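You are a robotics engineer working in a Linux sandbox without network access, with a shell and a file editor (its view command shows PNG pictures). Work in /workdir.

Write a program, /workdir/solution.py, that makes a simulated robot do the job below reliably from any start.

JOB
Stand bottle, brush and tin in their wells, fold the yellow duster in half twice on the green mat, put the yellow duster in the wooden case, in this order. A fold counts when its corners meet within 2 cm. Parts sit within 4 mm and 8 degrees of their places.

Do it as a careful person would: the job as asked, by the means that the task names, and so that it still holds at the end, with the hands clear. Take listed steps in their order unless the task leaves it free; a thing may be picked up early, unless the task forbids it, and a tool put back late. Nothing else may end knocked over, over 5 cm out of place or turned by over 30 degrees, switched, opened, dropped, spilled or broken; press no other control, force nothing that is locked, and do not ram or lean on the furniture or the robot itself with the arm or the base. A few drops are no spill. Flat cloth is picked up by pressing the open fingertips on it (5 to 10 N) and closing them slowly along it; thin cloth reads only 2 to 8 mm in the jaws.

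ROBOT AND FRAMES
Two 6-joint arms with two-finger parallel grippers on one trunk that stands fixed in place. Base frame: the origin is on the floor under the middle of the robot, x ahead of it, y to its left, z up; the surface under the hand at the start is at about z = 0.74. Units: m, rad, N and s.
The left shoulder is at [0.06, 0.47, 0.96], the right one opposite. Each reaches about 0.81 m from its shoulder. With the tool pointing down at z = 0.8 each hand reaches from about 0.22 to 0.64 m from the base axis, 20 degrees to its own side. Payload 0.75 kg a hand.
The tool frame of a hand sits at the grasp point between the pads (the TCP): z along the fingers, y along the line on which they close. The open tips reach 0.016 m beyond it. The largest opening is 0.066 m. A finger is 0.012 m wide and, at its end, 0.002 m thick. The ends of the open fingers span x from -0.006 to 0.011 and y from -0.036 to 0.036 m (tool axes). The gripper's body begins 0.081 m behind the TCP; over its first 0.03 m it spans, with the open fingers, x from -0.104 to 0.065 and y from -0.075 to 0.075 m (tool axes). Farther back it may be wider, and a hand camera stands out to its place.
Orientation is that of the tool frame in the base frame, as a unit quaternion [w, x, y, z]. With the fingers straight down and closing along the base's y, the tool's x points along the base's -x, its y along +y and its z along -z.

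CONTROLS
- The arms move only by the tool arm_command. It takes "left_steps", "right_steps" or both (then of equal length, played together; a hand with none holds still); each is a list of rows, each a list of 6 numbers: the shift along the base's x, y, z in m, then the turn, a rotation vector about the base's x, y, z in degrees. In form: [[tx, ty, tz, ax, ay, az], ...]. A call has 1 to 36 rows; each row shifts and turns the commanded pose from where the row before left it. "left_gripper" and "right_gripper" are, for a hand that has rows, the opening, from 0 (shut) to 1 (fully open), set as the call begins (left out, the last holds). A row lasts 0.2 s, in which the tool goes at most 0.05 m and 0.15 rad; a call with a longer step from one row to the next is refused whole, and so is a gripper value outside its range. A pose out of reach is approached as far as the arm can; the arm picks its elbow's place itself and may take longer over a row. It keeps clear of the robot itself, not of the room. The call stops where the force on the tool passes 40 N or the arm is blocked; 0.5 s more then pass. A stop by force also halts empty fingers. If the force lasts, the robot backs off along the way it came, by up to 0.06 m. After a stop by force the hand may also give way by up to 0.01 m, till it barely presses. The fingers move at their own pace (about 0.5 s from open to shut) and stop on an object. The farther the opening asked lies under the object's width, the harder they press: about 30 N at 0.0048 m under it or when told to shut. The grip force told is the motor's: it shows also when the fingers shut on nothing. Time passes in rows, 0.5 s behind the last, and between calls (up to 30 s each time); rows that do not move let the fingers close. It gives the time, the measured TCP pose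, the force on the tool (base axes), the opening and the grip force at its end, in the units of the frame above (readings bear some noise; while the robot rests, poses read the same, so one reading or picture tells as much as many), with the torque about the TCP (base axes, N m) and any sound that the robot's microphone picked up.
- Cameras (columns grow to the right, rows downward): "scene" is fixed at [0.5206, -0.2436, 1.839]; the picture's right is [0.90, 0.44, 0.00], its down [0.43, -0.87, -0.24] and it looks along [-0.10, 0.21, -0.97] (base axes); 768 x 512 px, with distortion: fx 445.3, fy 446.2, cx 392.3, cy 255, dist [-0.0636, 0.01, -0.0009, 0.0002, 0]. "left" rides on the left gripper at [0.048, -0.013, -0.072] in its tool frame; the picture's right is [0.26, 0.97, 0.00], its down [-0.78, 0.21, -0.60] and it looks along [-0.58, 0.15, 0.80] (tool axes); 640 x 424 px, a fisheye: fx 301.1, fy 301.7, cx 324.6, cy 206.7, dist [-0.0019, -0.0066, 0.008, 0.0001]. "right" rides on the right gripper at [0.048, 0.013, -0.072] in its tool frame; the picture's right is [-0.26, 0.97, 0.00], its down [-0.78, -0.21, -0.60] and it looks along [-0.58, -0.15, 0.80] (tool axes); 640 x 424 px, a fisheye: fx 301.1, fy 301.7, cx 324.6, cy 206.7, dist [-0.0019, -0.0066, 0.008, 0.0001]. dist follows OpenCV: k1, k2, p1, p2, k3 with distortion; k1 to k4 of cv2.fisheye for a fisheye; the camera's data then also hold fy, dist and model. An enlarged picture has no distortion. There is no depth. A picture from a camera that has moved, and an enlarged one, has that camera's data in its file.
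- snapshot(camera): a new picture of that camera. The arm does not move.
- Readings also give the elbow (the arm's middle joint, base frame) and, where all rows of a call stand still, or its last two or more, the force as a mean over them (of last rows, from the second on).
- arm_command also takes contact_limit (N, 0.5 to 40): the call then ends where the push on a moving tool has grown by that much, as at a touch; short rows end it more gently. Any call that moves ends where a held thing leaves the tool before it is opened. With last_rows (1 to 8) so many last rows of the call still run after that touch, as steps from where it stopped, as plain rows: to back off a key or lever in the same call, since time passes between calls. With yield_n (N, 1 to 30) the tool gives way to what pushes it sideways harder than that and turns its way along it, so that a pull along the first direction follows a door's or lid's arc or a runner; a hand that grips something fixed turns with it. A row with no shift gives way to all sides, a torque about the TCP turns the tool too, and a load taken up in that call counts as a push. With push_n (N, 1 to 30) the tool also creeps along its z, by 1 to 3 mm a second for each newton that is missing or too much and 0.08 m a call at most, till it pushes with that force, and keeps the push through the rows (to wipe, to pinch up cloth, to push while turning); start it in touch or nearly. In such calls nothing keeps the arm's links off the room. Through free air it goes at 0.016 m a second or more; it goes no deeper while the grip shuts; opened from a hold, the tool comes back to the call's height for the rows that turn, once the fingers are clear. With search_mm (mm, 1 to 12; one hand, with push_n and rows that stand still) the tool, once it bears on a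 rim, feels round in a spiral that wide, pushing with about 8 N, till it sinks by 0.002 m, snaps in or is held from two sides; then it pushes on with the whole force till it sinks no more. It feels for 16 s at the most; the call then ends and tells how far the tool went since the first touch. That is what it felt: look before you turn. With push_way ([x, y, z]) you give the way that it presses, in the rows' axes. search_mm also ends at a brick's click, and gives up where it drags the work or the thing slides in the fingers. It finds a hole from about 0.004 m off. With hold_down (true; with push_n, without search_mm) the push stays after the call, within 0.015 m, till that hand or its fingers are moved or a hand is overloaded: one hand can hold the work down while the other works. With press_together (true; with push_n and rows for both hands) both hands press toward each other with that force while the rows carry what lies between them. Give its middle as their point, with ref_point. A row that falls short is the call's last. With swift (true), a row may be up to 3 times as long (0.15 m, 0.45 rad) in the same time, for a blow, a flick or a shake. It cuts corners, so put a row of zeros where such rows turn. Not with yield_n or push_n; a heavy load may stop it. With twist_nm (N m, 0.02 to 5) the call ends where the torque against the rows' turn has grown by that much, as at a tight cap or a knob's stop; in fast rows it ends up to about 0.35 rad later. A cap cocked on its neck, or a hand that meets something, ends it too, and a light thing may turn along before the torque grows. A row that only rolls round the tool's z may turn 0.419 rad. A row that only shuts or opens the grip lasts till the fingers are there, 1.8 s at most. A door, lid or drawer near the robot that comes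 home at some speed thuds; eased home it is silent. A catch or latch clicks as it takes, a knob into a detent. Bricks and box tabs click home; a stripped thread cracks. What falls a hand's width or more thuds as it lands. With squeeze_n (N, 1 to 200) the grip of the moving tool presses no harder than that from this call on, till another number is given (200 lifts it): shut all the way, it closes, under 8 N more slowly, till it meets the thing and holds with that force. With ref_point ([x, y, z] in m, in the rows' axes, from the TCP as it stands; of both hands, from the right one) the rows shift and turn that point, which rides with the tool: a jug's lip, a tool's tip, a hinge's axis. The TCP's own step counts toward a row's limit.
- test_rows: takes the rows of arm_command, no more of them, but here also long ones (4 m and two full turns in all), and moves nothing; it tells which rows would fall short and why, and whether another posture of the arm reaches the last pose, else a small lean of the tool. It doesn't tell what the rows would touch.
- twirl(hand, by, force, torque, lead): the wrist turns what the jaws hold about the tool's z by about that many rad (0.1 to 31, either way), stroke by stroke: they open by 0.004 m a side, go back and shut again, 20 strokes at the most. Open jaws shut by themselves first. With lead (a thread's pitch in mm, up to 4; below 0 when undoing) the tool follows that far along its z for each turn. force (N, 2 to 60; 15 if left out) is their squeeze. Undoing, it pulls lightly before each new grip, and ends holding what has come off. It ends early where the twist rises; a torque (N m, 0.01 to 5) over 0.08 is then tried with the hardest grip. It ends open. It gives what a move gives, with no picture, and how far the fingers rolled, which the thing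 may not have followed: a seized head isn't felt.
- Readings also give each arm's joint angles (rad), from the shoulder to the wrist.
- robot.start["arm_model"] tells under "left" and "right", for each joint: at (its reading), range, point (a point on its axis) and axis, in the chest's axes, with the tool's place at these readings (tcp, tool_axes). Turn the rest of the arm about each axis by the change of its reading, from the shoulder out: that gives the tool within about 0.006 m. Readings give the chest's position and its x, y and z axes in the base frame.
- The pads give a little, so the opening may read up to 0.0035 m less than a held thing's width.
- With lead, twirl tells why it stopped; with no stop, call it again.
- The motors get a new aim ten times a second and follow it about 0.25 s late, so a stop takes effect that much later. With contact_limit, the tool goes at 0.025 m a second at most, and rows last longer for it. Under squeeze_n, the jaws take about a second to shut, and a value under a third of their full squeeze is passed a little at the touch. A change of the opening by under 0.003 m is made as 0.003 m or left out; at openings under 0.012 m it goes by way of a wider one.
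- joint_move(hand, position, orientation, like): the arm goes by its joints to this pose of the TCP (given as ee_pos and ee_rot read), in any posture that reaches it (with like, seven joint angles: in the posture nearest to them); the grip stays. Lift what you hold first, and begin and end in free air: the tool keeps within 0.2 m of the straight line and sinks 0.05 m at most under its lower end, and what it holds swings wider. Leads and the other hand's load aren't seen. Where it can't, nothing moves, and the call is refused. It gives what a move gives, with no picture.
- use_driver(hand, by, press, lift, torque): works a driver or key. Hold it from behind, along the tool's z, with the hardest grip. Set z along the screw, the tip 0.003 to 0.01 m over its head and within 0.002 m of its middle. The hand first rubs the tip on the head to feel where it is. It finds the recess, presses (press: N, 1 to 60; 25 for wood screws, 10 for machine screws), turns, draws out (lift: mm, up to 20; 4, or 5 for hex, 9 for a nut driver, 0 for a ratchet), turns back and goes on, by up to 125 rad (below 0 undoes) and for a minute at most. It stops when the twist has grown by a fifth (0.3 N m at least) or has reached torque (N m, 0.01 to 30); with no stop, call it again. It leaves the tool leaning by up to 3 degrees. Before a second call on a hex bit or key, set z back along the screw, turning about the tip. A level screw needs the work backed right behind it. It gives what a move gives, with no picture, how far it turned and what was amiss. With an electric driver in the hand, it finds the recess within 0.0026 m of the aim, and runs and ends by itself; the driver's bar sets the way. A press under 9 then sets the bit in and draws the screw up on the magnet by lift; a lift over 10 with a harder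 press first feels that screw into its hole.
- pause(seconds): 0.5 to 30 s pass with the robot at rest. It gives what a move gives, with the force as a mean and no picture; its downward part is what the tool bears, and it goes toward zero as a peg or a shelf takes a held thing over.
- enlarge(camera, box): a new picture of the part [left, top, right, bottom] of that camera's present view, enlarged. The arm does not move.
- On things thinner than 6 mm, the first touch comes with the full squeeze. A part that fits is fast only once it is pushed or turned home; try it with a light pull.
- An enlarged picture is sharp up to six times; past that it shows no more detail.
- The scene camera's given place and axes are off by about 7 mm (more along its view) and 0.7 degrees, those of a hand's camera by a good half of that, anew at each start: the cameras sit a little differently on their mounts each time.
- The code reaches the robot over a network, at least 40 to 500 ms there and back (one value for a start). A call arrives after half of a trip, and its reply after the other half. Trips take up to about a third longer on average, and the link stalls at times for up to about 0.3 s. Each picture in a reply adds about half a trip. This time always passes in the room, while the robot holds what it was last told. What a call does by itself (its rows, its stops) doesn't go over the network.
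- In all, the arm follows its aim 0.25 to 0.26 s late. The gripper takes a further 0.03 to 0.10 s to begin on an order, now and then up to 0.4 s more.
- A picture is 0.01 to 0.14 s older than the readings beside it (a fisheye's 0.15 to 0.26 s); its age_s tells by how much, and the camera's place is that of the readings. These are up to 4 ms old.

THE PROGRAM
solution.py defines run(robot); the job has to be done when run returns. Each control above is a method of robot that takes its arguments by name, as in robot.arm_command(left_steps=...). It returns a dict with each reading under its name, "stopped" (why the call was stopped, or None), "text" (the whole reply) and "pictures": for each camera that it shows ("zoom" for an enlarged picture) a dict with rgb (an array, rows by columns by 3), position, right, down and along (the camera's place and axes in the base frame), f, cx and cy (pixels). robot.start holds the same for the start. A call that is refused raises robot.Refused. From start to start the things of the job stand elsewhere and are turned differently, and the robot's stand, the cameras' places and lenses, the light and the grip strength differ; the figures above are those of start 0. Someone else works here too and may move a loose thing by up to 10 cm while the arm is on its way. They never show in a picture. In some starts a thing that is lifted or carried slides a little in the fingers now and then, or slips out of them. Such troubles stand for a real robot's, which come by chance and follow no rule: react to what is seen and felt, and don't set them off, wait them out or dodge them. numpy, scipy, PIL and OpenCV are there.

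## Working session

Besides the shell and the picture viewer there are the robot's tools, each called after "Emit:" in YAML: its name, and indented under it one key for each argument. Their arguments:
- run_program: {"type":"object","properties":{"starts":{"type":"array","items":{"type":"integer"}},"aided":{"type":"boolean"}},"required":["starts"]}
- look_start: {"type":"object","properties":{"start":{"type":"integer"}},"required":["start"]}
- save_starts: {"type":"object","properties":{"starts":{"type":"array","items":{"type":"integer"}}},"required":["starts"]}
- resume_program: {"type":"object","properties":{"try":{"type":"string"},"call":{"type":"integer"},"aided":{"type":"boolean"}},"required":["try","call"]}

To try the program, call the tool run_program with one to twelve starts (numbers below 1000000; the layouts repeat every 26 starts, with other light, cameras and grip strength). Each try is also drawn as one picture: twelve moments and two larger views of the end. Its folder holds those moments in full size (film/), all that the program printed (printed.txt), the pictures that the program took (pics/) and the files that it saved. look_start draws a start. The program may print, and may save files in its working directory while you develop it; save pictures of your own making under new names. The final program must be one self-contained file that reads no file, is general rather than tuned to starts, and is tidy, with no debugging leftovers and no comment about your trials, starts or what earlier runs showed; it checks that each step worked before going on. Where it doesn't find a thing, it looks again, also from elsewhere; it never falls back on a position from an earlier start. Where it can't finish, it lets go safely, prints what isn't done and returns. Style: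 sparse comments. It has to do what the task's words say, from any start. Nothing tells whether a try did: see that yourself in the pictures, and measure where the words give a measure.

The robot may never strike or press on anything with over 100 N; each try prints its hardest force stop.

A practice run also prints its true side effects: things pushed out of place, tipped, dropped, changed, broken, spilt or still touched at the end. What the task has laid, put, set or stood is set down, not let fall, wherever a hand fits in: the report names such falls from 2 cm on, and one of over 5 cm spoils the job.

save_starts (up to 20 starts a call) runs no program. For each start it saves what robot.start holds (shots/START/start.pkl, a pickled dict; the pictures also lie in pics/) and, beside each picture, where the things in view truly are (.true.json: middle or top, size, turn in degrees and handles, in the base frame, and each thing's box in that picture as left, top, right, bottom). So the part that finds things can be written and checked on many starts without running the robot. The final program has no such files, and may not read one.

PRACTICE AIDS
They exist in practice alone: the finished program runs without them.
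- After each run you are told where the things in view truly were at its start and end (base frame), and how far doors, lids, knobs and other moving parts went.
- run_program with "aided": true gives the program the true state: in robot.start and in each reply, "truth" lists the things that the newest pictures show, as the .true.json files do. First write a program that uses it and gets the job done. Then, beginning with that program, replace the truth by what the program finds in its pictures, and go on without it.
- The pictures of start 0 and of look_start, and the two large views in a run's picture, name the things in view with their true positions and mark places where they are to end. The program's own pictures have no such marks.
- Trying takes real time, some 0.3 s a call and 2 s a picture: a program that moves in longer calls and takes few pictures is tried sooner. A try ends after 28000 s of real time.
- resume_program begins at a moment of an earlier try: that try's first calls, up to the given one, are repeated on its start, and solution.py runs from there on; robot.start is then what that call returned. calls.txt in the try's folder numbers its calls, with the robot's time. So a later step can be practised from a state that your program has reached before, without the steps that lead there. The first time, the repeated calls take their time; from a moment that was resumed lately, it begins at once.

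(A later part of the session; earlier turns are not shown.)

```bash
cd /workdir; cat src/e_parts.py src/g_wells.py; cat p3.py
```

```text
# ---------------------------------------------------------------- room for the hand

def lattice(low, high, gap):
    axes = [np.linspace(a, b, int((b - a) / gap) + 2) for a, b in zip(low, high)]
    points = np.stack(np.meshgrid(*axes), -1).reshape(-1, 3)
    return points[((points == low) | (points == high)).any(1)]


HAND_BODY = np.vstack([lattice([-0.04, -0.075, -0.15], [0.04, 0.075, -0.081], 0.026),
                       lattice([-0.104, -0.028, -0.16], [-0.04, 0.028, -0.081], 0.026),
                       lattice([0.03, -0.025, -0.11], [0.065, 0.025, -0.065], 0.02)])
FINGER = np.array([[x, y, z] for z in np.r_[16:-20:-5, -28:-65:-12]
                   for x in np.linspace(np.interp(z, [-58, 16], [-17, -1.5]), np.interp(z, [-40, 16], [19, 8.5]), 3)
                   for y in (0, np.interp(z, [-40, 16], [22, 2]))]) / 1e3


def hand_points(width):
    finger = FINGER + [0, width / 2, 0]
    return np.vstack([HAND_BODY, finger, finger * [1, -1, 1]])


class Solid:
    """An upright prism with rounded sides, standing on the origin of its pose."""

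    def __init__(self, pose, half, height, radius=0.0):
        self.pose, self.half, self.height, self.radius = pose, np.array(half), height, radius

    def distance(self, points):
        p = (points - self.pose.p) @ self.pose.R
        side = np.abs(p[..., :2]) - self.half
        side = norm(side.clip(0)) + side.max(-1).clip(None, 0) - self.radius
        top = np.abs(p[..., 2] - self.height / 2) - self.height / 2
        return np.hypot(side.clip(0), top.clip(0)) + np.maximum(side, top).clip(None, 0)


STAND = Solid(Pose([0, 0, 0]), [0.18, 0.8], 0.83)


def case_solids(case):
    x, y = CASE_HALF - WALL / 2
    return [Solid(case @ Pose([k * x, 0, 0]), [WALL / 2, y], CASE_HIGH) for k in (-1, 1)] + \
           [Solid(case @ Pose([0, k * y, 0]), [x, WALL / 2], CASE_HIGH) for k in (-1, 1)]


def room(poses, points, solids):
    """The least gap between points that ride on the poses and the solids."""
    points = np.vstack([pose @ points for pose in poses])
    return min(solid.distance(points).min() for solid in solids + [STAND])


# ---------------------------------------------------------------- the parts

def cover(pic, points):
    """Mark what lies behind a convex thing as hidden."""
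    if ((points - pic.pose.p) @ pic.pose.R[:, 2]).max() > 0:
        cv2.fillConvexPoly(pic.hidden, cv2.convexHull(np.clip(pic.project(points), -3e3, 3e3).astype(np.int32)), 255)


class Part:
    """A thing that goes into a well. Its pose is that of its foot; a long one lies along its x."""

    def __init__(self, name, shapes, half, radius, height, hold, mark):
        self.name, self.shapes, self.half, self.radius = name, shapes, np.array(half), radius
        self.height, self.hold, self.mark = height, hold, mark
        self.width, self.round = 2 * (half[1] + radius), radius > 0
        self.pose, self.seated = None, False
        self.well = Pose([WELL_X, WELL_Y[name], FLOOR], rot_z(np.pi / 2))
        rims = [ring(radius, z, 12) if self.round else rectangle(self.half, z, 0.015, 0) for z in (0, height / 2, height)]
        self.points = np.vstack([rim[0] for rim in rims])

    @property
    def solid(self):
        return Solid(self.pose, self.half, self.height, self.radius)

    def hull(self, pose):
        return pose @ (self.points + unit(self.points * [1, 1, 0]) * 0.002)

    def turns(self):
        """The turns about its upright axis that leave it looking the same."""
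        return [Pose(R=rot_z(a)) for a in np.arange(0, 2 * np.pi - 0.01, np.pi / 12 if self.round else np.pi)]

    def like(self, pose, other):
        """The pose, among those that look the same, that is turned most like the other."""
        turn = wrap((pose.inv() @ other).yaw)
        return pose @ Pose(R=rot_z(turn if self.round else turn - wrap(turn, np.pi)))

    def grasp(self, tilt):
        """The hand's pose in the part's frame."""
        axes = tool_axes(0, tilt)
        return Pose(UP * self.hold - axes @ [0.003, 0, 0.004], axes)

    def fit(self, pic, pose, spread, search=True):
        fits = [fit_shape(pic, shape, pose, spread, pic.hidden, search) for shape in self.shapes]
        return next((fit for fit in fits if fit.share > 0.6), max(fits, key=lambda fit: fit.share))

    def guesses(self, pic, low, high):
        """Places where a patch of the part's size and colour stands out on all sides."""
        cue, z, inner, outer = self.mark
        view = TopView(pic, low, high, TABLE + z, 0.002)
        feature = cue(*sample(tones(cv2.GaussianBlur(pic.rgb, (0, 0), 1)), view.pixels).transpose(2, 0, 1))
        clear = view.seen & (sample(pic.hidden, view.pixels) == 0)
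        x, y = np.mgrid[-28:29, -28:29] * view.cell
        found = []
        for yaw in [0.0] if self.round else np.arange(12) * np.pi / 12:
            u, v = x * np.cos(yaw) + y * np.sin(yaw), y * np.cos(yaw) - x * np.sin(yaw)
            out = np.hypot(u, v) - self.radius if self.round else np.maximum(np.abs(u) - self.half[0], np.abs(v) - self.half[1])
            sector = np.round(np.arctan2(v / self.width, u / (self.half[0] + self.radius) / 2) * 4 / np.pi) % 8
            inside, around = ((out > a) & (out < b) for a, b in (inner, outer))
            zones = [inside] + [around & (sector == k) for k in range(8)]
            inside, *around = [cv2.filter2D(feature, -1, np.float32(zone / zone.sum())) for zone in zones]
            steps = np.sort(inside - around, 0)
            score = (0.3 * steps[0] + 0.4 * steps[1] + 0.3 * steps[2]) * clear
            peaks = np.argwhere((score == cv2.dilate(score, np.ones((21, 21)))) & (score > 0.07))
            found += [(score[i, j], Pose(at_height(view.point(j, i), TABLE), rot_z(yaw))) for i, j in peaks]
        best = []
        for score, pose in sorted(found, key=lambda f: -f[0]):
            if len(best) < 3 and all(norm(pose.p - other.p) > 0.02 for other in best):
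                best.append(pose)
        return best

    def find(self, pic, low, high, closer=None):
        """Where it stands in that area, or None. closer takes a picture of a place."""
        for pose in self.guesses(pic, low, high):
            view = closer(pose) if closer else pic
            fit = self.fit(view, pose, np.hstack([np.diag(level_spread(0.003, 0.1)), sway(view, pose, 0.003, 0.003)]))
            if fit.share > 0.4 and fit.count > 14:
                return Pose(at_height(fit.pose.p, TABLE), rot_z(fit.pose.yaw))
        return None


def all_parts():
    blue = lambda red, warm, light: 3 * np.clip(-0.1 - red - warm, 0, 0.7)
    pale = lambda red, warm, light: 3 * np.minimum(red, 0.1) + 2 * warm + 1.2 * light
    lid = lambda red, warm, light: red - 1.5 * warm + 1.2 * light
    return [Part("bottle", [bottle_shape], [0, 0], BOTTLE_R, 0.084, 0.04, (blue, 0.06, (-0.008, 0.001), (0.01, 0.02))),
            Part("brush", [brush_shape], BRUSH_HALF, 0, 0.038, 0.029, (pale, 0.038, (-0.012, -0.002), (0.002, 0.014))),
            Part("tin", [tin_shape, glaring_tin_shape], [0, 0], TIN_R, 0.034, 0.027,
                 (lid, 0.034, (-0.01, -0.002), (0.003, 0.01)))]


# ---------------------------------------------------------------- the case and its wells

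AREA = np.array([[0.17, -0.3, TABLE], [0.82, 0.66, TABLE]])
CASE_BOX = corners_of([0, 0, CASE_HIGH / 2], np.r_[CASE_HALF, CASE_HIGH / 2])
HIGH, HOVER = TABLE + 0.165, INSERT_TOP - FLOOR + 0.006


class Slipped(Trouble):
    pass


class Bench:
    """Where the case and the parts are, and how the left hand moves them."""

    def __init__(self, rig, case):
        self.rig, self.arm, self.case, self.parts = rig, rig.left, case, all_parts()
        self.cloth = []

    def solids(self, but=None):
        return case_solids(self.case) + [p.solid for p in self.parts if p is not but and p.pose is not None]

    def set_case(self, pose):
        self.case = Pose(at_height(pose.p, TABLE), rot_z(pose.yaw))
        for part in self.parts:
            if part.seated:
                part.pose = self.case @ part.well

    def fit_case(self, pic, guess, spread, held=None):
        filled = [part for part in self.parts if part.seated or part is held]
        for part in filled:
            cover(pic, part.hull(guess @ part.well) if part.seated else part.hull(part.pose))
        return fit_shape(pic, lambda eye: case_shape(eye, [p.name for p in filled if p.seated]), guess, spread, pic.hidden)

    def see_case(self, guess=None):
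        """Find the case again from above."""
        self.rig.park()
        for _ in range(3):
            guess = guess or self.case
            pic = self.rig.look(guess @ corners_of([0, 0, 0.015], [0.17, 0.145, 0.015]))
            fit = self.fit_case(pic, guess, level_spread(0.012, 0.1))
            print('case %.2f' % fit.share, mm(fit.pose.p - guess.p)[:2], '%.1f' % np.degrees(fit.pose.yaw))  #dev
            if fit.share > 0.45:
                return self.set_case(fit.pose)
            guess = find_case(self.rig)
        raise Trouble("the case is not in sight")

    def locate(self, parts):
        """Find loose parts from above; failing that, with the hand's camera from several places."""
        rig, arm = self.rig, self.arm
        rig.park()
        for part in parts:
            part.pose = None
        for view in [None] + [(x, y) for y in (0.25, 0.45, 0.05) for x in (0.3, 0.52)]:
            if view is None:
                pic, (low, high) = rig.look(), AREA
            else:
                point = np.array([*view, TABLE + 0.2])
                rig.travel({arm: arm.reach(point, tool_axes(heading(point - SHOULDER[arm.side])))},
                           grips={arm: FULL_OPEN}, rest=1)
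                pic, low, high = arm.look(), np.maximum(point - 0.2, AREA[0]), np.minimum(point + 0.25, AREA[1])
            closer = None if view else lambda pose: rig.look(corners_of(pose.p + UP * 0.04, 0.06))
            keep(pic, f'locate{view}')  #dev
            cover(pic, self.case @ CASE_BOX)
            for part in self.parts:
                if part.pose is not None:
                    cover(pic, part.hull(part.pose))
                elif part in parts:
                    part.pose = part.find(pic, low, high, closer)
                    (view or not part.pose) and print('found', part.name, view, part.pose and mm(part.pose.p)[:2])  #dev
            if all(part.pose is not None for part in parts):
                return
        raise Trouble("not found: " + ", ".join(part.name for part in parts if part.pose is None))

    def ease(self, poses, width, solids):
        """Over 1 where the poses are well in reach and leave the hand room."""
        free = min(slack(inverse(self.arm.side, pose)) for pose in poses)
        return free - 1 if free < 0 else min(free / 0.15, room(poses, hand_points(width), solids) / 0.008, 1.5)

    def plan(self, part, goal):
        """One grasp that suits both places: the part's pose at each, and the hand's on it."""
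        solids, plans = self.solids(part), []
        for tilt in np.radians([0, 8, 16, 24, 32, 40, -8, -16]):
            hand, ends = part.grasp(tilt), []
            for place, width in ((part.pose, part.width + 0.02), (goal, part.width + 0.002)):
                options = []
                for turn in part.turns():
                    pose = place @ turn @ hand
                    way = UP if place is goal else -pose.R[:, 2]
                    ease = self.ease([pose + way * d for d in (0, 0.02, 0.05)], width, solids)
                    options.append((ease - 0.08 * abs(inverse(self.arm.side, pose)[5]), place @ turn))
                ends.append(max(options, key=lambda option: option[0]))
            eases = sorted(ease for ease, _ in ends)
            plans.append((eases[0] + 0.3 * eases[1] - 0.8 * abs(tilt), eases[0], ends[0][1], ends[1][1], hand))
        best = max(plans, key=lambda plan: plan[0])
        print(part.name, '%.1f/%.0f' % (best[1], np.degrees(np.arcsin(best[4].R[0, 2]))))  #dev
        return best[1:]

    def sight(self, part, near, shift):
        """The standing part as the hand's camera sees it, or None."""
        pic = self.arm.look()
        fit = part.fit(pic, near, np.hstack([np.diag(level_spread(shift, 8 * shift)), sway(pic, near, 0.003, 0.006)]))
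        self.n = getattr(self, 'n', 0) + 1; keep(pic, f'{part.name}{self.n:02d}_see', near=(near.p, near.R))  #dev
        (fit.share < .5 or norm(fit.pose.p - near.p) > .007) and print('see %.2f' % fit.share, mm(fit.pose.p - near.p, near.yaw))  #dev
        if fit.share < 0.42 or fit.count < 20:
            return None
        middle = fit.pose @ (UP * part.hold)
        return Pose(middle - UP * part.hold, near.R if part.round else rot_z(fit.pose.yaw))

    def take(self, part, goal):
        """Pick the part up. Returns its pose at the goal and the hand's pose on it."""
        rig, arm = self.rig, self.arm
        opening = min(part.width + 0.024, FULL_OPEN)
        for _ in range(5):
            _, place, to, hand = self.plan(part, goal)
            back = -(place @ hand).R[:, 2]
            above = back * (HIGH - (place @ hand).p[2]) / back[2]
            rig.travel({arm: place @ hand + above}, grips={arm: FULL_OPEN}, rest=1)
            seen = self.sight(part, place, 0.007)
            if seen is not None and norm(seen.p - place.p) < 0.025:
                place = Pose(at_height(seen.p, TABLE), seen.R)
                arm.follow([place @ hand + back * (part.height + 0.035 - part.hold)], 0.025, rest=1)
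                seen = self.sight(part, place, 0.003)
            if seen is not None and norm(seen.p - place.p) < 0.015:
                place = seen
                arm.follow([place @ hand + back * (part.height + 0.025 - part.hold), place @ hand], 0.012,
                           grips={arm: opening}, rest=1)
                place = self.sight(part, place, 0.001) or place
                rig.settle({arm: place @ hand}, 0.003, 1)
                arm.grip(0, 5)
                print('shut %.1f' % (arm.width * 1e3), mm(arm.pose.p - (place @ hand).p, place.yaw))  #dev
                if -0.005 < arm.width - part.width < 0.002:
                    shift = (place.inv() @ arm.pose.p - hand.p) * [1, 0, 1]
                    return to, hand + shift
                arm.grip(opening, 3)
            arm.follow([arm.aim + back * (HIGH - arm.aim.p[2]) / back[2]], 0.02)
            self.locate([part])
        raise Trouble(f"the {part.name} could not be picked up")

    def glide(self, poses, step, **options):
        """Straight lines for the hand, which turns the way its joints allow."""
        arm, path = self.arm, []
        arm.rebase()
        start, q = arm.aim.p, arm.q
        for pose in poses:
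            goal = inverse(arm.side, pose)
            n = int(max(norm(pose.p - start) / step, np.abs(goal - q).max() / 0.13)) + 1
            path += [inverse(arm.side, Pose(start + (pose.p - start) * t, forward(arm.side, q + (goal - q) * t).R))
                     for t in np.linspace(0, 1, n + 1)[1:]]
            start, q = pose.p, goal
        return self.rig.play({arm: path}, **options)

    def check_hold(self, part):
        if self.arm.width < part.width - 0.008:
            raise Slipped(f"the {part.name} slipped out of the hand")

    def carry(self, part, to, hand, least):
        """Bring the part over its goal on the lowest way that has room."""
        arm, start, end, solids = self.arm, self.arm.pose, to @ hand, self.solids(part)
        points = np.vstack([hand_points(part.width), hand.inv() @ part.points])
        a, b = (inverse(arm.side, pose) for pose in (start, end))
        turned = forward(arm.side, (a + b) / 2).R
        ways = []
        for height in np.arange(least, 0.125, 0.02):
            z = TABLE + hand.p[2] + height
            for aside in (0, 0.06, -0.06, 0.11, -0.11):
                via = (start.p + end.p) / 2 + np.cross(UP, unit(end.p - start.p)) * aside
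                way = [Pose(at_height(p, z), R) for p, R in ((start.p, start.R), (via, turned), (end.p, end.R))]
                if slack(inverse(arm.side, way[1])) > 0.02 or not aside:
                    gap = room([p.toward(q, t) for p, q in zip(way, way[1:]) for t in np.linspace(0.1, 0.9, 9)], points, solids)
                    ways.append((min(gap, 0.013) - 0.05 * height - 0.005 * abs(aside), way))
        way = max(ways, key=lambda option: option[0])[1]
        self.rig.lift([arm], way[0].p[2] - start.p[2], holding=True)
        self.check_hold(part)
        self.glide(way[1:], 0.025, holding=True, rest=1)
        print('carried', mm(way[0].p - start.p)[2], '%.1f' % (arm.width * 1e3))  #dev
        self.check_hold(part)

    def in_hand(self, part, pic, hand):
        """The hand's pose on the held part: between the jaws it can only slide and swivel."""
        pose, (x, y, z) = pic.tool @ hand.inv(), pic.tool.R.T
        turn = lambda axis: np.r_[np.cross(axis, pose.p - pic.tool.p), axis]
        spread = np.array([np.r_[x * 0.003, 0, 0, 0], np.r_[y * 0.0007, 0, 0, 0], np.r_[z * 0.004, 0, 0, 0],
                           turn(x) * 0.004, turn(y) * 0.1, turn(z) * 0.006]).T
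        fit = part.fit(pic, pose, spread)
        self.share = fit.share  #dev
        return fit.pose.inv() @ pic.tool if fit.share > 0.45 else hand

    def release(self, part, gap):
        arm = self.arm
        arm.grip(part.width + gap, 4)
        arm.q = arm.joints
        arm.follow([arm.aim + UP * 0.004, arm.aim + UP * 0.025], 0.008, free=False)
        back = -arm.aim.R[:, 2]
        arm.follow([arm.aim + back * (part.height + 0.01 - part.hold)], 0.02, grips={arm: FULL_OPEN}, rest=1)

    def rise(self):
        self.arm.follow([Pose(at_height(self.arm.aim.p, max(HIGH, self.arm.aim.p[2])), self.arm.aim.R)])

    def put_aside(self, part, spot):
        arm = self.arm
        to, hand = self.take(part, Pose(spot))
        self.carry(part, to, hand, 0.02)
        hand = self.in_hand(part, arm.look(), hand)
        arm.follow([to @ hand + UP * 0.01, to @ hand - UP * 0.001], 0.008, holding=True, rest=1)
        self.release(part, 0.012)
        self.rise()
        part.pose = to

    def over_well(self, part, case, hand):
        """From one picture: the case, the hand's pose on the part, and the part's pose in its well."""
        self.check_hold(part)
        pic = self.arm.look()
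        self.n += 1; keep(pic, f'{part.name}{self.n:02d}_over', case=(case.p, case.R), hand=(hand.p, hand.R))  #dev
        hand = self.in_hand(part, pic, hand)
        part.pose = pic.tool @ hand.inv()
        well = case @ part.well
        spread = np.hstack([sway(pic, case, 0.003, 0.006), np.diag(level_spread(0.003, 0.01))])
        spread[:3, -1] = 0.02 * np.cross(UP, case.p - well.p)
        spread[5, -1] = 0.02
        fit = self.fit_case(pic, case, spread, part)
        self.info = '%.1f/%.1f/%d' % (self.share, fit.share, fit.count)  #dev
        case = fit.pose if fit.share > 0.4 and fit.count > 25 else case
        return case, hand, part.like(case @ part.well, part.pose)

    def corner_first(self, part, seat, hand):
        """Dip the tilted part's low corner into the well, walk it to the wall in light touches, and set it upright."""
        arm, way = self.arm, self.case.R @ unit(np.array([-1.0, -1.0, 0]))

        def held(tilt, shift, depth):
            R = rot(np.cross(UP, way) * tilt) @ seat.R
            height = INSERT_TOP - FLOOR - depth - (part.points @ R.T)[:, 2].min()
            return Pose(seat.p + way * shift + UP * height, R) @ hand

        depth = -0.004
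        self.depth = []  #dev
        arm.rebase()
        for shift in np.linspace(-0.005, 0.005, 5):
            deeper = np.clip(depth + 0.007, 0.008, 0.016)
            arm.follow([held(0.22, shift, depth - 0.0015), held(0.22, shift, deeper)], 0.004, free=False, holding=True)
            depth = deeper + arm.aim.p[2] - arm.pose.p[2]
            self.depth.append(round(depth * 1e3))  #dev
            arm.q = arm.joints
        arm.follow([held(0.22, 0.004, depth - 0.001), held(0.08, 0.003, depth - 0.001), held(0, 0.001, depth),
                    held(0, 0, max(depth + 0.003, 0.014))], 0.003, free=False, holding=True, rest=1)

    def insert(self, part):
        arm = self.arm
        to, hand = self.take(part, self.case @ part.well)
        self.carry(part, to, hand, 0.04)
        case, hand, seat = self.over_well(part, self.case, hand)
        for _ in range(4):
            for _ in range(3):
                self.glide([seat @ hand + UP * HOVER], 0.01, holding=True, rest=1)
                case, hand, seat = self.over_well(part, case, hand)
                if norm(seat.p + UP * HOVER - part.pose.p) < 0.005:
                    break
            t0 = mm(seat.p - part.pose.p),  #dev
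            self.corner_first(part, seat, hand)
            case, hand, seat = self.over_well(part, case, hand)
            miss = seat.inv() @ part.pose
            print(*t0, self.depth, '>', mm(miss.p), '%.0f' % np.degrees(miss.lean))  #dev
            if miss.p[2] < 0.0045 and miss.lean < 0.09:
                break
            self.rig.lift([arm], 0.03, holding=True)
        self.release(part, 0.005)
        part.seated = True
        self.set_case(self.case)
        self.rise()

    def swept(self, goal, points):
        return np.min([Solid(self.case.toward(goal, t), CASE_HALF, 1).distance(points) for t in np.linspace(0, 1, 12)], 0)

    def in_the_way(self, goal):
        gaps = [(part, *(self.swept(g, part.pose @ part.points).min() for g in (goal, self.case)))
                for part in self.parts if not part.seated]
        return [part for part, gap, now in gaps if gap < min(0.03, now - 0.004)]

    def working_place(self):
        """A place for the case with all wells in easy reach and few parts in the way."""
        places = [Pose([x, y, TABLE]) for x in np.arange(0.36, self.case.p[0] + 0.02, 0.02)
                  for y in np.arange(self.case.p[1], 0.4, 0.02)]
        return min(places, key=lambda place: len(self.in_the_way(place)) + 2 * norm(place.p - self.case.p)
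                   + 30 * max(0, norm((place @ self.parts[-1].well.p - SHOULDER[self.arm.side])[:2]) - 0.595))

    def free_spot(self, part, goal):
        spots = np.array([[x, y, TABLE] for x in np.arange(0.3, 0.56, 0.02) for y in np.arange(0.15, 0.6, 0.02)])
        gap = np.min([self.swept(goal, spots)] + [p.solid.distance(spots) for p in self.parts if p is not part], 0)
        return spots[(norm(spots - part.pose.p) + 10 * (0.085 - gap).clip(0)).argmin()]

    def slide(self, goal):
        """Slide the case along the table by its wall."""
        rig, arm = self.rig, self.arm
        way, opening, options = unit(goal.p - self.case.p), 0.03, []
        loose = [p.solid for p in self.parts if not p.seated]
        inside = [p.solid for p in self.parts if p.seated] + self.cloth
        for point, along, _ in zip(*rectangle(CASE_HALF - WALL / 2, 0.014, 0.015, 0.025)):
            for facing_way in (along, -along) if point[0] < INSERT_X - 0.02 else ():
                poses = [arm.reach(place @ point, tool_axes(place.yaw + heading(facing_way)), quiet=True)
                         for place in (self.case.toward(goal, t) for t in np.linspace(0, 1, 6))]
                ease = min(self.ease(poses, opening, loose), self.ease(poses[:1], opening, inside))
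                lever = abs(np.cross(self.case.R @ point, way)[2])
                lean = max(np.arccos(-pose.R[2, 2]) for pose in poses)
                options.append((min(ease, 1) - 6 * lever - 2 * lean - 0.05 * abs(inverse(arm.side, poses[0])[5]), poses))
        poses = max(options, key=lambda option: option[0])[1]
        rig.travel({arm: Pose(at_height(poses[0].p, HIGH), poses[0].R)}, grips={arm: FULL_OPEN})
        arm.follow([poses[0] + UP * 0.06], rest=1)
        pic = arm.look()
        fit = self.fit_case(pic, self.case, sway(pic, self.case, 0.005, 0.012))
        print('wall %.2f' % fit.share, mm((fit.pose @ self.case.inv() @ poses[0]).p - poses[0].p), mm(self.case.inv() @ poses[0].p)[:2])  #dev
        if fit.share < 0.4:
            self.rise()
            return self.see_case()
        shift = fit.pose @ (self.case.inv() @ poses[0].p) - poses[0].p
        poses = [pose + shift * [1, 1, 0] for pose in poses]
        arm.follow([poses[0] + UP * 0.03, poses[0]], 0.015, grips={arm: opening}, rest=1)
        arm.grip(0, 4)
        if 0.002 < arm.width < 0.011:
            arm.follow(poses[1:], 0.012, free=False, rest=1)
            for _ in range(2):
                rig.nudge({arm: (poses[-1].p - arm.pose.p) * [1, 1, 0]})
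        before, after = (Pose(pose.p * [1, 1, 0], rot_z(heading(pose.R[:, 1]))) for pose in (poses[0], arm.pose))
        arm.grip(0.02, 3)
        rig.lift([arm], 0.04)
        self.rise()
        self.see_case(after @ before.inv() @ self.case)
def run(robot):
    rig,case=surveyed(robot); b=Bench(rig,case); b.see_case(); b.locate(b.parts); home=b.case
    goal=b.working_place()
    def retry(f,p):
        for _ in range(3):
            try: return f()
            except Slipped as e:
                print('SLIPPED',check(b,p)); b.arm.grip(.066,2); b.rise(); b.locate([p])
    for p in b.in_the_way(goal): retry(lambda:b.put_aside(p,b.free_spot(p,goal)),p)
    b.slide(goal)
    for p in b.parts: retry(lambda:b.insert(p),p)
    print('PARTS')
    b.slide(Pose([.5,.53,TABLE],rot_z(EIGHTH)))
    d=Duster(rig); L,R=rig.arms
    yaw,k=d.overview(np.array([.5,-.17,TABLE]),.33).box(0)
    below,yaw=d.first_fold(k,yaw); gaps(rig,'e1',yaw,[(0,3),(1,2)])
    yaw,k=d.overview((below[L]+below[R])/2+flat(yaw)*.06,.22).box(yaw)
    G,s,v=d.second_fold(k[1],k[0]); m=G+(v-s)*.062; gaps(rig,'e2',heading(s),ALL)
    d.pat(G,unit(s-v)); o=d.overview(m,.11); gaps(rig,'pat',heading(s),ALL)
    yaw,k=o.box(heading(s)); rig.where=[.45,.3,TABLE]
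    d.stow(k[3],unit(k[3]-k[1]),b.case); rig.park(); gaps(rig,'CASE',0,ALL); keep(rig.look(cube(b.case.p,[.17,.17,0])),'case')
    b.slide(home); gaps(rig,'HOME',0,ALL)
```

```bash
cd /workdir; cat src/c_fit.py src/d_survey.py; cat sp.py lg.py
```

```text
# ---------------------------------------------------------------- fitting shapes to pictures

def tones(rgb):
    """Log red/green, log green/blue and log brightness."""
    v = np.log(np.asarray(rgb, np.float32) + 6)
    return np.stack([v[..., 0] - v[..., 1], v[..., 1] - v[..., 2], v.mean(-1)], -1)


def sample(image, pixels):
    uv = np.asarray(pixels, np.float32)
    grid = uv.reshape(len(uv), -1, 2)
    out = cv2.remap(image, grid[..., 0], grid[..., 1], cv2.INTER_LINEAR, borderMode=cv2.BORDER_REPLICATE)
    return out.reshape(uv.shape[:-1] + image.shape[2:])


class Edges:
    """Points on a shape's edges, with their direction, a way into the shape and the tone step to expect."""

    def __init__(self):
        self.parts = []

    def add(self, points, along, inward, step, keep=True, either=0):
        rows = np.hstack([np.broadcast_to(v, points.shape) for v in (points, along, inward, step, either)])
        self.parts.append(rows[np.broadcast_to(keep, len(rows))])

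    def table(self):
        return np.split(np.vstack(self.parts), [3, 6, 9], 1)


def strength(change, step):
    """A change of tone, weighed by the step expected and by the weights for a step either way."""
    return (change * step[..., :3]).sum(-1) + norm(change * step[..., 3:])


class Fit:
    def __init__(self, pose, info, share, count, error):
        self.pose, self.info, self.share, self.count, self.error = pose, info, share, count, error


def seen_edges(pic, shape, pose, hidden):
    points, along, inward, step = shape(pose.inv() @ pic.pose.p).table()
    uv = pic.project(pose @ points)
    t = unit(pic.project(pose @ (points + 1e-4 * along)) - uv)
    n = t[:, ::-1] * [-1, 1]
    n *= np.sign(((pic.project(pose @ (points + 1e-4 * inward)) - uv) * n).sum(1))[:, None]
    keep = pic.holds(uv, 4) & ((pose @ points - pic.pose.p) @ pic.pose.R[:, 2] > 0.01)
    if hidden is not None:
        keep &= sample(hidden, uv) == 0
    return points[keep], uv[keep], n[keep], step[keep]


def pixel_slopes(pic, pose, points, uv, spread):
    return np.stack([pic.project(pose.nudged(s * 1e-3) @ points) - uv for s in spread.T], -1) * 1e3


def search_shape(pic, shape, pose, spread, hidden):
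    """Cross-entropy search, coarse to fine, for the pose whose edges show the expected contrast."""
    rng = np.random.default_rng(0)
    k = spread.shape[1]
    mean, cov = np.zeros(k), np.eye(k)
    for _ in range(7):
        at = pose.nudged(spread @ mean)
        points, uv, n, step = seen_edges(pic, shape, at, hidden)
        if len(points) < 12:
            break
        few = slice(None, None, len(points) // 160 + 1)
        points, uv, n, step = points[few], uv[few], n[few], step[few]
        slopes = pixel_slopes(pic, at, points, uv, spread)
        tries = rng.multivariate_normal(np.zeros(k), cov, 900)
        moves = np.einsum("ijk,mk->mij", slopes, tries)
        scale = np.clip(0.5 * np.sqrt(((moves * n).sum(-1) ** 2).mean()), 1.5, 12)
        image = tones(cv2.GaussianBlur(pic.rgb, (0, 0), scale / 2))
        contrast = sample(image, uv + moves + scale * n) - sample(image, uv + moves - scale * n)
        score = np.clip(strength(contrast, step), -0.3, 1).mean(1) - 0.002 * ((tries + mean) ** 2).sum(1)
        best = tries[np.argsort(-score)[:40]]
        mean, cov = mean + best.mean(0), 0.8 * np.cov(best.T).reshape(k, k) + 0.12 * cov
    return mean


def match_edges(image, uv, n, step, reach):
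    """Offset along each normal of the nearest edge with the expected tone step; NaN where there is none."""
    s = np.arange(-reach - 2, reach + 2.25, 0.5)
    line = uv[:, None] + s[:, None] * n[:, None]
    side = n[:, None, ::-1] * [-1, 1]
    rgb = sum(sample(image, line + d * side) for d in (-1.5, -0.5, 0.5, 1.5)) / 4
    tone = tones(rgb)
    contrast = strength(tone[:, 8:] - tone[:, :-8], step[:, None])
    slope = norm(rgb[:, 6:-2] - rgb[:, 2:-6])
    s = s[4:-4]
    peak = (slope[:, 1:-1] >= slope[:, :-2]) & (slope[:, 1:-1] > slope[:, 2:]) & (contrast[:, 1:-1] > 0.35)
    worth = np.minimum(contrast, 1.5) * np.sqrt(slope) * np.exp(-0.7 * (s / reach) ** 2)
    i, rows = np.where(peak, worth[:, 1:-1], -1).argmax(1) + 1, np.arange(len(uv))
    a, b, c = slope[rows, i - 1], slope[rows, i], slope[rows, i + 1]
    return np.where(peak.any(1), s[i] + 0.25 * (c - a) / np.maximum(2 * b - a - c, 1e-6), np.nan)


def fit_shape(pic, shape, pose, spread, hidden=None, search=True):
    """Fit a shape to a picture. The columns of spread are the likely shifts and turns of its pose."""
    spread = np.diag(spread) if np.ndim(spread) == 1 else spread
    spread = spread[:, norm(spread.T) > 0]
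    u = search_shape(pic, shape, pose, spread, hidden) if search else np.zeros(spread.shape[1])
    image = cv2.GaussianBlur(pic.rgb.astype(np.float32), (0, 0), 0.7)
    for reach in (6, 4, 3, 2.5):
        at = pose.nudged(spread @ u)
        points, uv, n, step = seen_edges(pic, shape, at, hidden)
        offset = match_edges(image, uv, n, step, reach) if len(points) else np.zeros(0)
        found = np.isfinite(offset)
        if found.sum() < 8:
            return Fit(pose, np.zeros((6, 6)), 0.0, 0, np.inf)
        full = np.einsum("ijk,ij->ik", pixel_slopes(pic, at, points, uv, np.eye(6) * 0.01), n)[found] * 100
        slopes, offset, du = full @ spread, offset[found], np.zeros(len(u))
        for width in np.array([1, 0.6, 0.4, 0.3]) * reach:
            weight = 0.25 / (1 + ((offset - slopes @ du) / width) ** 2) ** 2
            normal = slopes.T @ (slopes * weight[:, None]) + np.eye(len(u))
            du = np.linalg.solve(normal, slopes.T @ (weight * offset) - u)
        u = u + du
    left = np.abs(offset - slopes @ du)
    good = left < 1.5
    return Fit(pose.nudged(spread @ u), full.T @ (full * weight[:, None]), good.sum() / len(points),
               int(good.sum()), np.sqrt(np.mean(np.minimum(left, 1.5) ** 2)))


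def sway(pic, pose, shift, turn):
    """The spread of a shape's seeming pose that comes from an uncertain camera."""
    spread = np.diag([shift] * 3 + [turn] * 3)
    spread[:3, 3:] = turn * np.cross(np.eye(3), pose.p - pic.pose.p).T
    return spread


# ---------------------------------------------------------------- shapes of the case and the parts

CASE_HALF, CASE_HIGH, WALL, FLOOR = np.array([0.13, 0.105]), 0.028, 0.006, 0.005
INSERT_X, INSERT_TOP = 0.0672, 0.019
WELL_X = 0.097
WELL_Y = {"bottle": 0.0735, "brush": 0.0019, "tin": -0.0716}
PLAY = 0.0013
BOTTLE_R, TIN_R = 0.016, 0.02
BRUSH_HALF = np.array([0.04, 0.015])

WOOD_ON_MAT = np.array([3.0, 0, 0])
FOAM_ON_WOOD = np.array([-3.0, -2.5, -0.8])
LIGHTER = np.array([0, 0, 4.0])


def ring(radius, z, n=40):
    a = np.arange(n) * 2 * np.pi / n
    out = np.c_[np.cos(a), np.sin(a), 0 * a]
    return out * radius + UP * z, np.cross(UP, out), out


def rectangle(half, z, gap=0.004, trim=0.003):
    rows = []
    for k in range(4):
        out, along = flat(k * np.pi / 2), flat((k + 1) * np.pi / 2)
        length = half[1 - k % 2] - trim
        for s in np.linspace(-length, length, int(2 * length / gap) + 1):
            rows.append([out * half[k % 2] + along * s + UP * z, along, out])
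    return np.array(rows).transpose(1, 0, 2)


def grazing(eye, points, along, out, radius):
    """The outline of a rounded edge whose axis runs through the points."""
    n = unit(np.cross(along, points - eye))
    n *= np.sign((n * out).sum(1))[:, None]
    return points + radius * n, n


RIM = rectangle(CASE_HALF - WALL / 2, CASE_HIGH - WALL / 2, 0.003, 0.008)
FOOT = rectangle(CASE_HALF - WALL / 2, WALL / 2, 0.004, 0.008)
INSERT_HALF = np.array([(CASE_HALF[0] - WALL - INSERT_X) / 2, CASE_HALF[1] - WALL])
INSERT = rectangle(INSERT_HALF, INSERT_TOP, 0.002)
WELL_RIMS = {"bottle": ring(BOTTLE_R + PLAY, INSERT_TOP, 56), "tin": ring(TIN_R + PLAY, INSERT_TOP, 64),
             "brush": rectangle(BRUSH_HALF[::-1] + PLAY, INSERT_TOP, 0.002)}


def facing(eye, points, out):
    return (unit(eye - points) * out).sum(1)


def case_shape(eye, filled=()):
    edges = Edges()
    points, along, out = RIM
    outline, n = grazing(eye, points, along, out, WALL / 2)
    edges.add(outline, along, -n, WOOD_ON_MAT, facing(eye, outline, out) < -0.02)
    points, along, out = FOOT
    edges.add(grazing(eye, points, along, -UP, WALL / 2)[0], along, UP, WOOD_ON_MAT, facing(eye, points, out) > 0.1)

    def at_level(points, z):
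        return points + (eye - points) * ((z - points[:, 2]) / (eye[2] - points[:, 2]))[:, None]

    def over_rim(points):
        return (np.abs(at_level(points, CASE_HIGH - 0.001)[:, :2]) < CASE_HALF - WALL + 1e-4).all(1)

    points, along, out = INSERT
    points = points + [INSERT_X + INSERT_HALF[0], 0, 0]
    front = (out[:, 0] < -0.5) & (facing(eye, points, out) > 0)
    edges.add(points, along, -out, FOAM_ON_WOOD, ~front & over_rim(points))
    edges.add(points, along, -out, LIGHTER, front & (facing(eye, points, out) > 0.2) & over_rim(points))
    points = points - UP * (INSERT_TOP - FLOOR)
    edges.add(points, along, UP, FOAM_ON_WOOD, front & over_rim(points))

    for name, (points, along, out) in WELL_RIMS.items():
        if name in filled:
            continue
        middle = np.array([WELL_X, WELL_Y[name], 0])

        def within(p):
            if name == "brush":
                return (np.abs(p - middle)[:, :2] < BRUSH_HALF[::-1] + PLAY).all(1)
            return norm((p - middle)[:, :2]) < norm(points[0, :2])

        top = points + middle
        low = top - UP * (INSERT_TOP - FLOOR)
        on_floor = within(at_level(top, FLOOR))
        edges.add(top, along, out, FOAM_ON_WOOD, on_floor & over_rim(top))
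        edges.add(top, along, out, LIGHTER, ~on_floor & (np.abs(facing(eye, top, out)) > 0.2) & over_rim(top))
        edges.add(low, along, out, FOAM_ON_WOOD, within(at_level(low, INSERT_TOP)) & over_rim(low))
    return edges


BLUE, RED = np.array([-1.0, -1.0, 0]), np.array([1.6, -0.4, 0])
PALE_WOOD, ANY_STEP = np.array([0, 1.0, 0.4]), np.array([2.0, 2.0, 1.2])
LABEL, SHOULDER_Z, NECK_R, CAP_R, CAP_Z = (0.0175, 0.0535), 0.057, 0.0085, 0.0096, (0.0695, 0.084)
LID_R, BRUSH_ROUND = 0.018, 0.003


def bottle_shape(eye):
    edges = Edges()

    def past_cap(points):
        line = points[:, None] + unit(eye - points)[:, None] * np.linspace(0.002, 0.05, 17)[:, None]
        return ~((norm(line[..., :2]) < CAP_R + 0.001) & (line[..., 2] > CAP_Z[0]) & (line[..., 2] < CAP_Z[1])).any(1)

    for z, inward in ((0.002, UP), (LABEL[0], -UP), (LABEL[1], UP)):
        points, along, out = ring(BOTTLE_R + 0.0002, z, 56)
        edges.add(points, along, inward, BLUE, facing(eye, points, out) > 0.12)
    points, along, out = ring(BOTTLE_R, SHOULDER_Z, 56)
    slope = np.array([SHOULDER_Z - CAP_Z[0], NECK_R - BOTTLE_R])
    seen = (facing(eye, points, out) < 0) & (facing(eye, points, -slope[0] * out - slope[1] * UP) > 0)
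    edges.add(points, along, -out, BLUE, seen & past_cap(points), ANY_STEP)
    points, along, out = ring(CAP_R, CAP_Z[0], 40)
    edges.add(points, along, -UP, BLUE - LIGHTER / 4, facing(eye, points, out) > 0.03)
    points, along, out = ring(CAP_R, CAP_Z[1], 40)
    edges.add(points, along, out, BLUE - LIGHTER / 2, facing(eye, points, out) < 0.03)
    return edges


def tin_shape(eye):
    edges = Edges()
    points, along, out = ring(LID_R, 0.034, 72)
    edges.add(points, along, -out, RED, eye[2] > 0.034)
    return edges


def glaring_tin_shape(eye):
    edges = Edges()
    points, along, out = ring(TIN_R - 0.0006, 0.0335, 72)
    edges.add(points, along, -out, [0, -1.0, 1.5], eye[2] > 0.034)
    return edges


def brush_shape(eye):
    edges = Edges()
    middle, half = UP * 0.019, np.r_[BRUSH_HALF - [0.0006, 0.0003], 0.019] - BRUSH_ROUND
    for k in range(3):
        along, u, v = np.roll(np.eye(3), -k, 0)
        for a, b in ((u, v), (u, -v), (-u, v), (-u, -v)):
            points = middle + (a + b) * half + along * np.linspace(-half[k], half[k], int(half[k] / 0.001))[:, None]
            outline, n = grazing(eye, points, along, a + b, BRUSH_ROUND)
            edges.add(outline, along, -n, PALE_WOOD, (n @ a > 0) & (n @ b > 0), ANY_STEP)
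    return edges


# ---------------------------------------------------------------- finding the case, and surveying the robot on it

def corners_of(middle, half):
    signs = np.array([[a, b, c] for a in (-1, 1) for b in (-1, 1) for c in (-1, 1)])
    return np.asarray(middle, float) + signs * half


class TopView:
    """A picture redrawn on a level plane; rows run along x, columns along y."""

    def __init__(self, pic, low, high, z, cell):
        self.low, self.z, self.cell = np.array(low[:2], float), z, cell
        x, y = np.meshgrid(np.arange(low[0], high[0], cell), np.arange(low[1], high[1], cell), indexing="ij")
        self.points = np.stack([x, y, 0 * x + z], -1)
        self.pixels = pic.project(self.points)
        self.seen = pic.holds(self.pixels) & ((self.points - pic.pose.p) @ pic.pose.R[:, 2] > 0)
        self.rgb = sample(pic.rgb, self.pixels)

    def point(self, column, row):
        return np.r_[self.low + self.cell * np.array([row, column]), self.z]


def case_guesses(pic):
    view = TopView(pic, [0.1, -0.5], [0.9, 0.75], TABLE + INSERT_TOP, 0.004)
    red, warm, _ = tones(cv2.GaussianBlur(view.rgb, (0, 0), 0.7)).transpose(2, 0, 1)
    green = np.clip((0.1 - red) / 0.12, 0, 1)
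    wood = np.clip((red + warm - 0.42) / 0.2, 0, 1) * np.clip((red - 0.15) / 0.1, 0, 1)
    foam = (1 - green) * np.clip((0.62 - red - warm) / 0.15, 0, 1)
    x, y = np.mgrid[-46:47, -46:47] * view.cell
    found = []
    for yaw in np.radians(np.arange(0, 360, 10)):
        u, v = x * np.cos(yaw) + y * np.sin(yaw), y * np.cos(yaw) - x * np.sin(yaw)
        out = np.maximum(np.abs(u) - CASE_HALF[0], np.abs(v) - CASE_HALF[1])
        holes = (np.abs(u - WELL_X) < 0.019) & (np.abs(v) < 0.092)
        zones = [(1 - wood, (out > 0.005) & (out < 0.02)), (wood, (out < -0.008) & (u < INSERT_X - 0.006)),
                 (foam, (out < -WALL) & (u > INSERT_X) & ~holes)]
        score = sum(cv2.filter2D(m * view.seen, -1, (z / z.sum()).astype(np.float32), borderType=0) for m, z in zones)
        _, best, _, at = cv2.minMaxLoc(score)
        found.append((best, Pose(at_height(view.point(*at), TABLE), rot_z(yaw))))
    return [pose for _, pose in sorted(found, key=lambda f: -f[0])[:4]]


def level_spread(shift, turn):
    return np.array([shift, shift, 0, 0, 0, turn])


def finger_shape(eye):
    edges = Edges()
    lines = [([5.9, 28.1, 3], [-11.5, 32.9, -45], 22, [1, 0, 0]), ([14, 30.7, 3], [19.7, 42.7, -25], 22, [-1, 0, 0]),
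             ([5.9, 28.1, 3], [14, 28.1, 3], 8, [0, 0, -1])]
    for mirror in ([1e-3, 1e-3, 1e-3], [1e-3, -1e-3, 1e-3]):
        for a, b, n, inward in lines:
            points = np.linspace(a, b, n + 2)[1:-1] * mirror
            edges.add(points, unit(points[1] - points[0]), inward, -0.6 * LIGHTER)
    return edges


def finger_mask(pic, width, grow=0.002):
    """Where the fingers hide the view of their hand's camera."""
    mask = np.zeros(pic.rgb.shape[:2], np.uint8)
    blade = np.array([[-1.5, 0, 16], [8.5, 0, 16], [8.5, 2, 16], [-17, 0, -58], [-17, 25, -58], [19, 0, -40],
                      [19, 22, -40]]) / 1e3
    root = corners_of([0.009, 0.015, -0.053], [0.026, 0.012, 0.008])
    for mirror in ([1, 1, 1], [1, -1, 1]):
        for part in (blade, root):
            points = (part + [0, width / 2, 0]) * mirror
            points = (points[:, None] + corners_of([0, 0, 0], grow)).reshape(-1, 3)
            hull = cv2.convexHull(np.clip(pic.project(pic.tool @ points), -3e3, 3e3).astype(np.int32))
            cv2.fillConvexPoly(mask, hull, 255)
    return mask


class Survey:
    """Joint offsets, camera mounts and the case's place, adjusted together to all sights of the case."""

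    SPREAD = np.r_[([0.015, 0.008, 0.008, 0.04, 0.02, 0.03] + [0.003] * 3 + [0.005] * 3) * 2,
                   [0.005] * 3, [0.008] * 3, 0.05, 0.05, 0.2]

    def __init__(self, rig, case):
        self.rig, self.first, self.case = rig, case, case
        self.sights, self.u = [], np.zeros(len(self.SPREAD))

    def add(self, pic, fit, arm=None, fingers=False):
        axes = np.kron(np.eye(2), pic.pose.R)
        doubt = np.linalg.inv(axes.T @ fit.info @ axes + np.eye(6)) + np.diag([0.0005] * 3 + [0.001] * 3) ** 2
        weights = np.linalg.cholesky(np.linalg.inv(doubt)).T
        self.sights.append((arm, arm and pic.q, fingers, pic.pose.inv() @ fit.pose, weights))

    def unpack(self, u):
        x = u * self.SPREAD
        return ({arm: x[12 * i:12 * i + 12] for i, arm in enumerate(self.rig.arms)},
                self.rig.overview.told.nudged(x[24:30]), self.first.nudged(np.r_[x[30:32], 0, 0, 0, x[32]]))

    def misfit(self, u):
        errors, overview, case = self.unpack(u)
        out = [u]
        for arm, q, fingers, seen, weights in self.sights:
            camera = arm.mount.nudged(errors[arm][6:]) if arm else overview
            if arm and not fingers:
                camera = forward(arm.side, q + errors[arm][:6]) @ camera
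            out.append(weights @ seen.gap(camera.inv() @ (Pose() if fingers else case)))
        return np.concatenate(out)

    def solve(self):
        self.u = least_squares(self.misfit, self.u, loss="soft_l1", f_scale=2.5, max_nfev=12).x
        errors, self.rig.overview.pose, self.case = self.unpack(self.u)
        for arm, x in errors.items():
            arm.q = arm.q + x[:6] - arm.offsets
            arm.offsets, arm.mount_error = x[:6], x[6:]

    def views(self, arm, count=5):
        """Reachable poses, as unlike as can be, from which the hand sees the case."""
        rng = np.random.default_rng(0)
        options = []
        for _ in range(700):
            axes = tool_axes(rng.uniform(-1.7, 1.7), rng.uniform(-0.15, 0.5)) @ rot_z(rng.uniform(-0.3, 0.3))
            sight = axes @ arm.mount.R @ unit(np.array([0, -0.33, 1]))
            eye = self.case @ [0.02, 0, 0] + rng.uniform(-0.04, 0.04, 3) * [1, 1, 0]
            eye = eye + sight * rng.uniform(0.21, 0.3) / min(sight[2], -0.1)
            pose = Pose(eye - axes @ arm.mount.p, axes)
            q = inverse(arm.side, pose)
            if slack(q) > 0.1 and pose.p[2] > TABLE + 0.14 and pose.p[0] > 0.27 and sight[2] < -0.55:
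                options.append(q)
        options, chosen = np.array(options), []
        while len(options) and len(chosen) < count:
            others = np.array(chosen or [options.mean(0)])
            chosen.append(options[norm(options[:, None] - others).min(1).argmax()])
        return [forward(arm.side, q) for q in sorted(chosen, key=lambda q: q[5])]

    def run(self):
        pic = self.rig.look(self.case @ corners_of([0, 0, 0.015], [0.15, 0.12, 0.015]))
        fit = fit_shape(pic, case_shape, self.case, sway(pic, self.case, 0.005, 0.008))
        if fit.share > 0.4:
            self.add(pic, fit)
        for arm in self.rig.arms[::-1]:
            for pose in self.views(arm):
                self.rig.travel({arm: pose}, rest=1)
                pic = arm.look()
                fit = fit_shape(pic, case_shape, self.case, sway(pic, self.case, 0.008, 0.045), pic.hidden)
                if fit.share > 0.55 and fit.count > 150:
                    self.add(pic, fit, arm)
                fit = fit_shape(pic, finger_shape, pic.tool, sway(pic, pic.tool, 0.003, 0.004))
                if fit.share > 0.8:
                    self.add(pic, fit, arm, fingers=True)
            self.solve()
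            self.rig.park(arm)


def find_case(rig):
    pic = rig.look()
    fits = [fit_shape(pic, case_shape, pose, level_spread(0.008, 0.08)) for pose in case_guesses(pic)]
    best = max(fits, key=lambda fit: fit.share)
    return best.pose if best.share > 0.4 else None
import sys,glob; exec(open('base.py').read())
run,cols,w=sys.argv[1],int(sys.argv[2]),int(sys.argv[3]); ims=[]
for a in sys.argv[4:]:
    s,n=a.split(':'); f=sorted(glob.glob(f'runs/{run}_start{s}/{n}.pkl'))
    if not f: continue
    p,d=fetch(f[-1]); im=((p.rgb/255.)**.8*255).astype(np.uint8); cv2.putText(im,s+os.path.basename(f[-1])[:-4],(5,20),0,.7,(255,255,255),2); ims.append(im)
sheet(ims,cols,w)
import sys,re,glob,os
run=sys.argv[1]; skip=tuple(sys.argv[2].split(',')) if len(sys.argv)>2 and sys.argv[2] else ('@',); after=sys.argv[3] if len(sys.argv)>3 else None
for d in sorted(glob.glob(f'runs/{run}_start*'),key=lambda d:int(d.split('start')[1])):
    out=[]; L=[l.strip() for l in open(d+'/log.txt')]
    if after: L=L[L.index(after)+1:] if after in L else L[-3:]
    for l in L:
        if l.startswith(skip): continue
        l=l.replace(', ',',').replace('],[',';').replace('[','').replace(']','').replace("'",'')
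        out.append(l[:230] if not l.startswith('STOP') else l[:45])
    print(d.split('start')[1]+' '+'|'.join(out))
```

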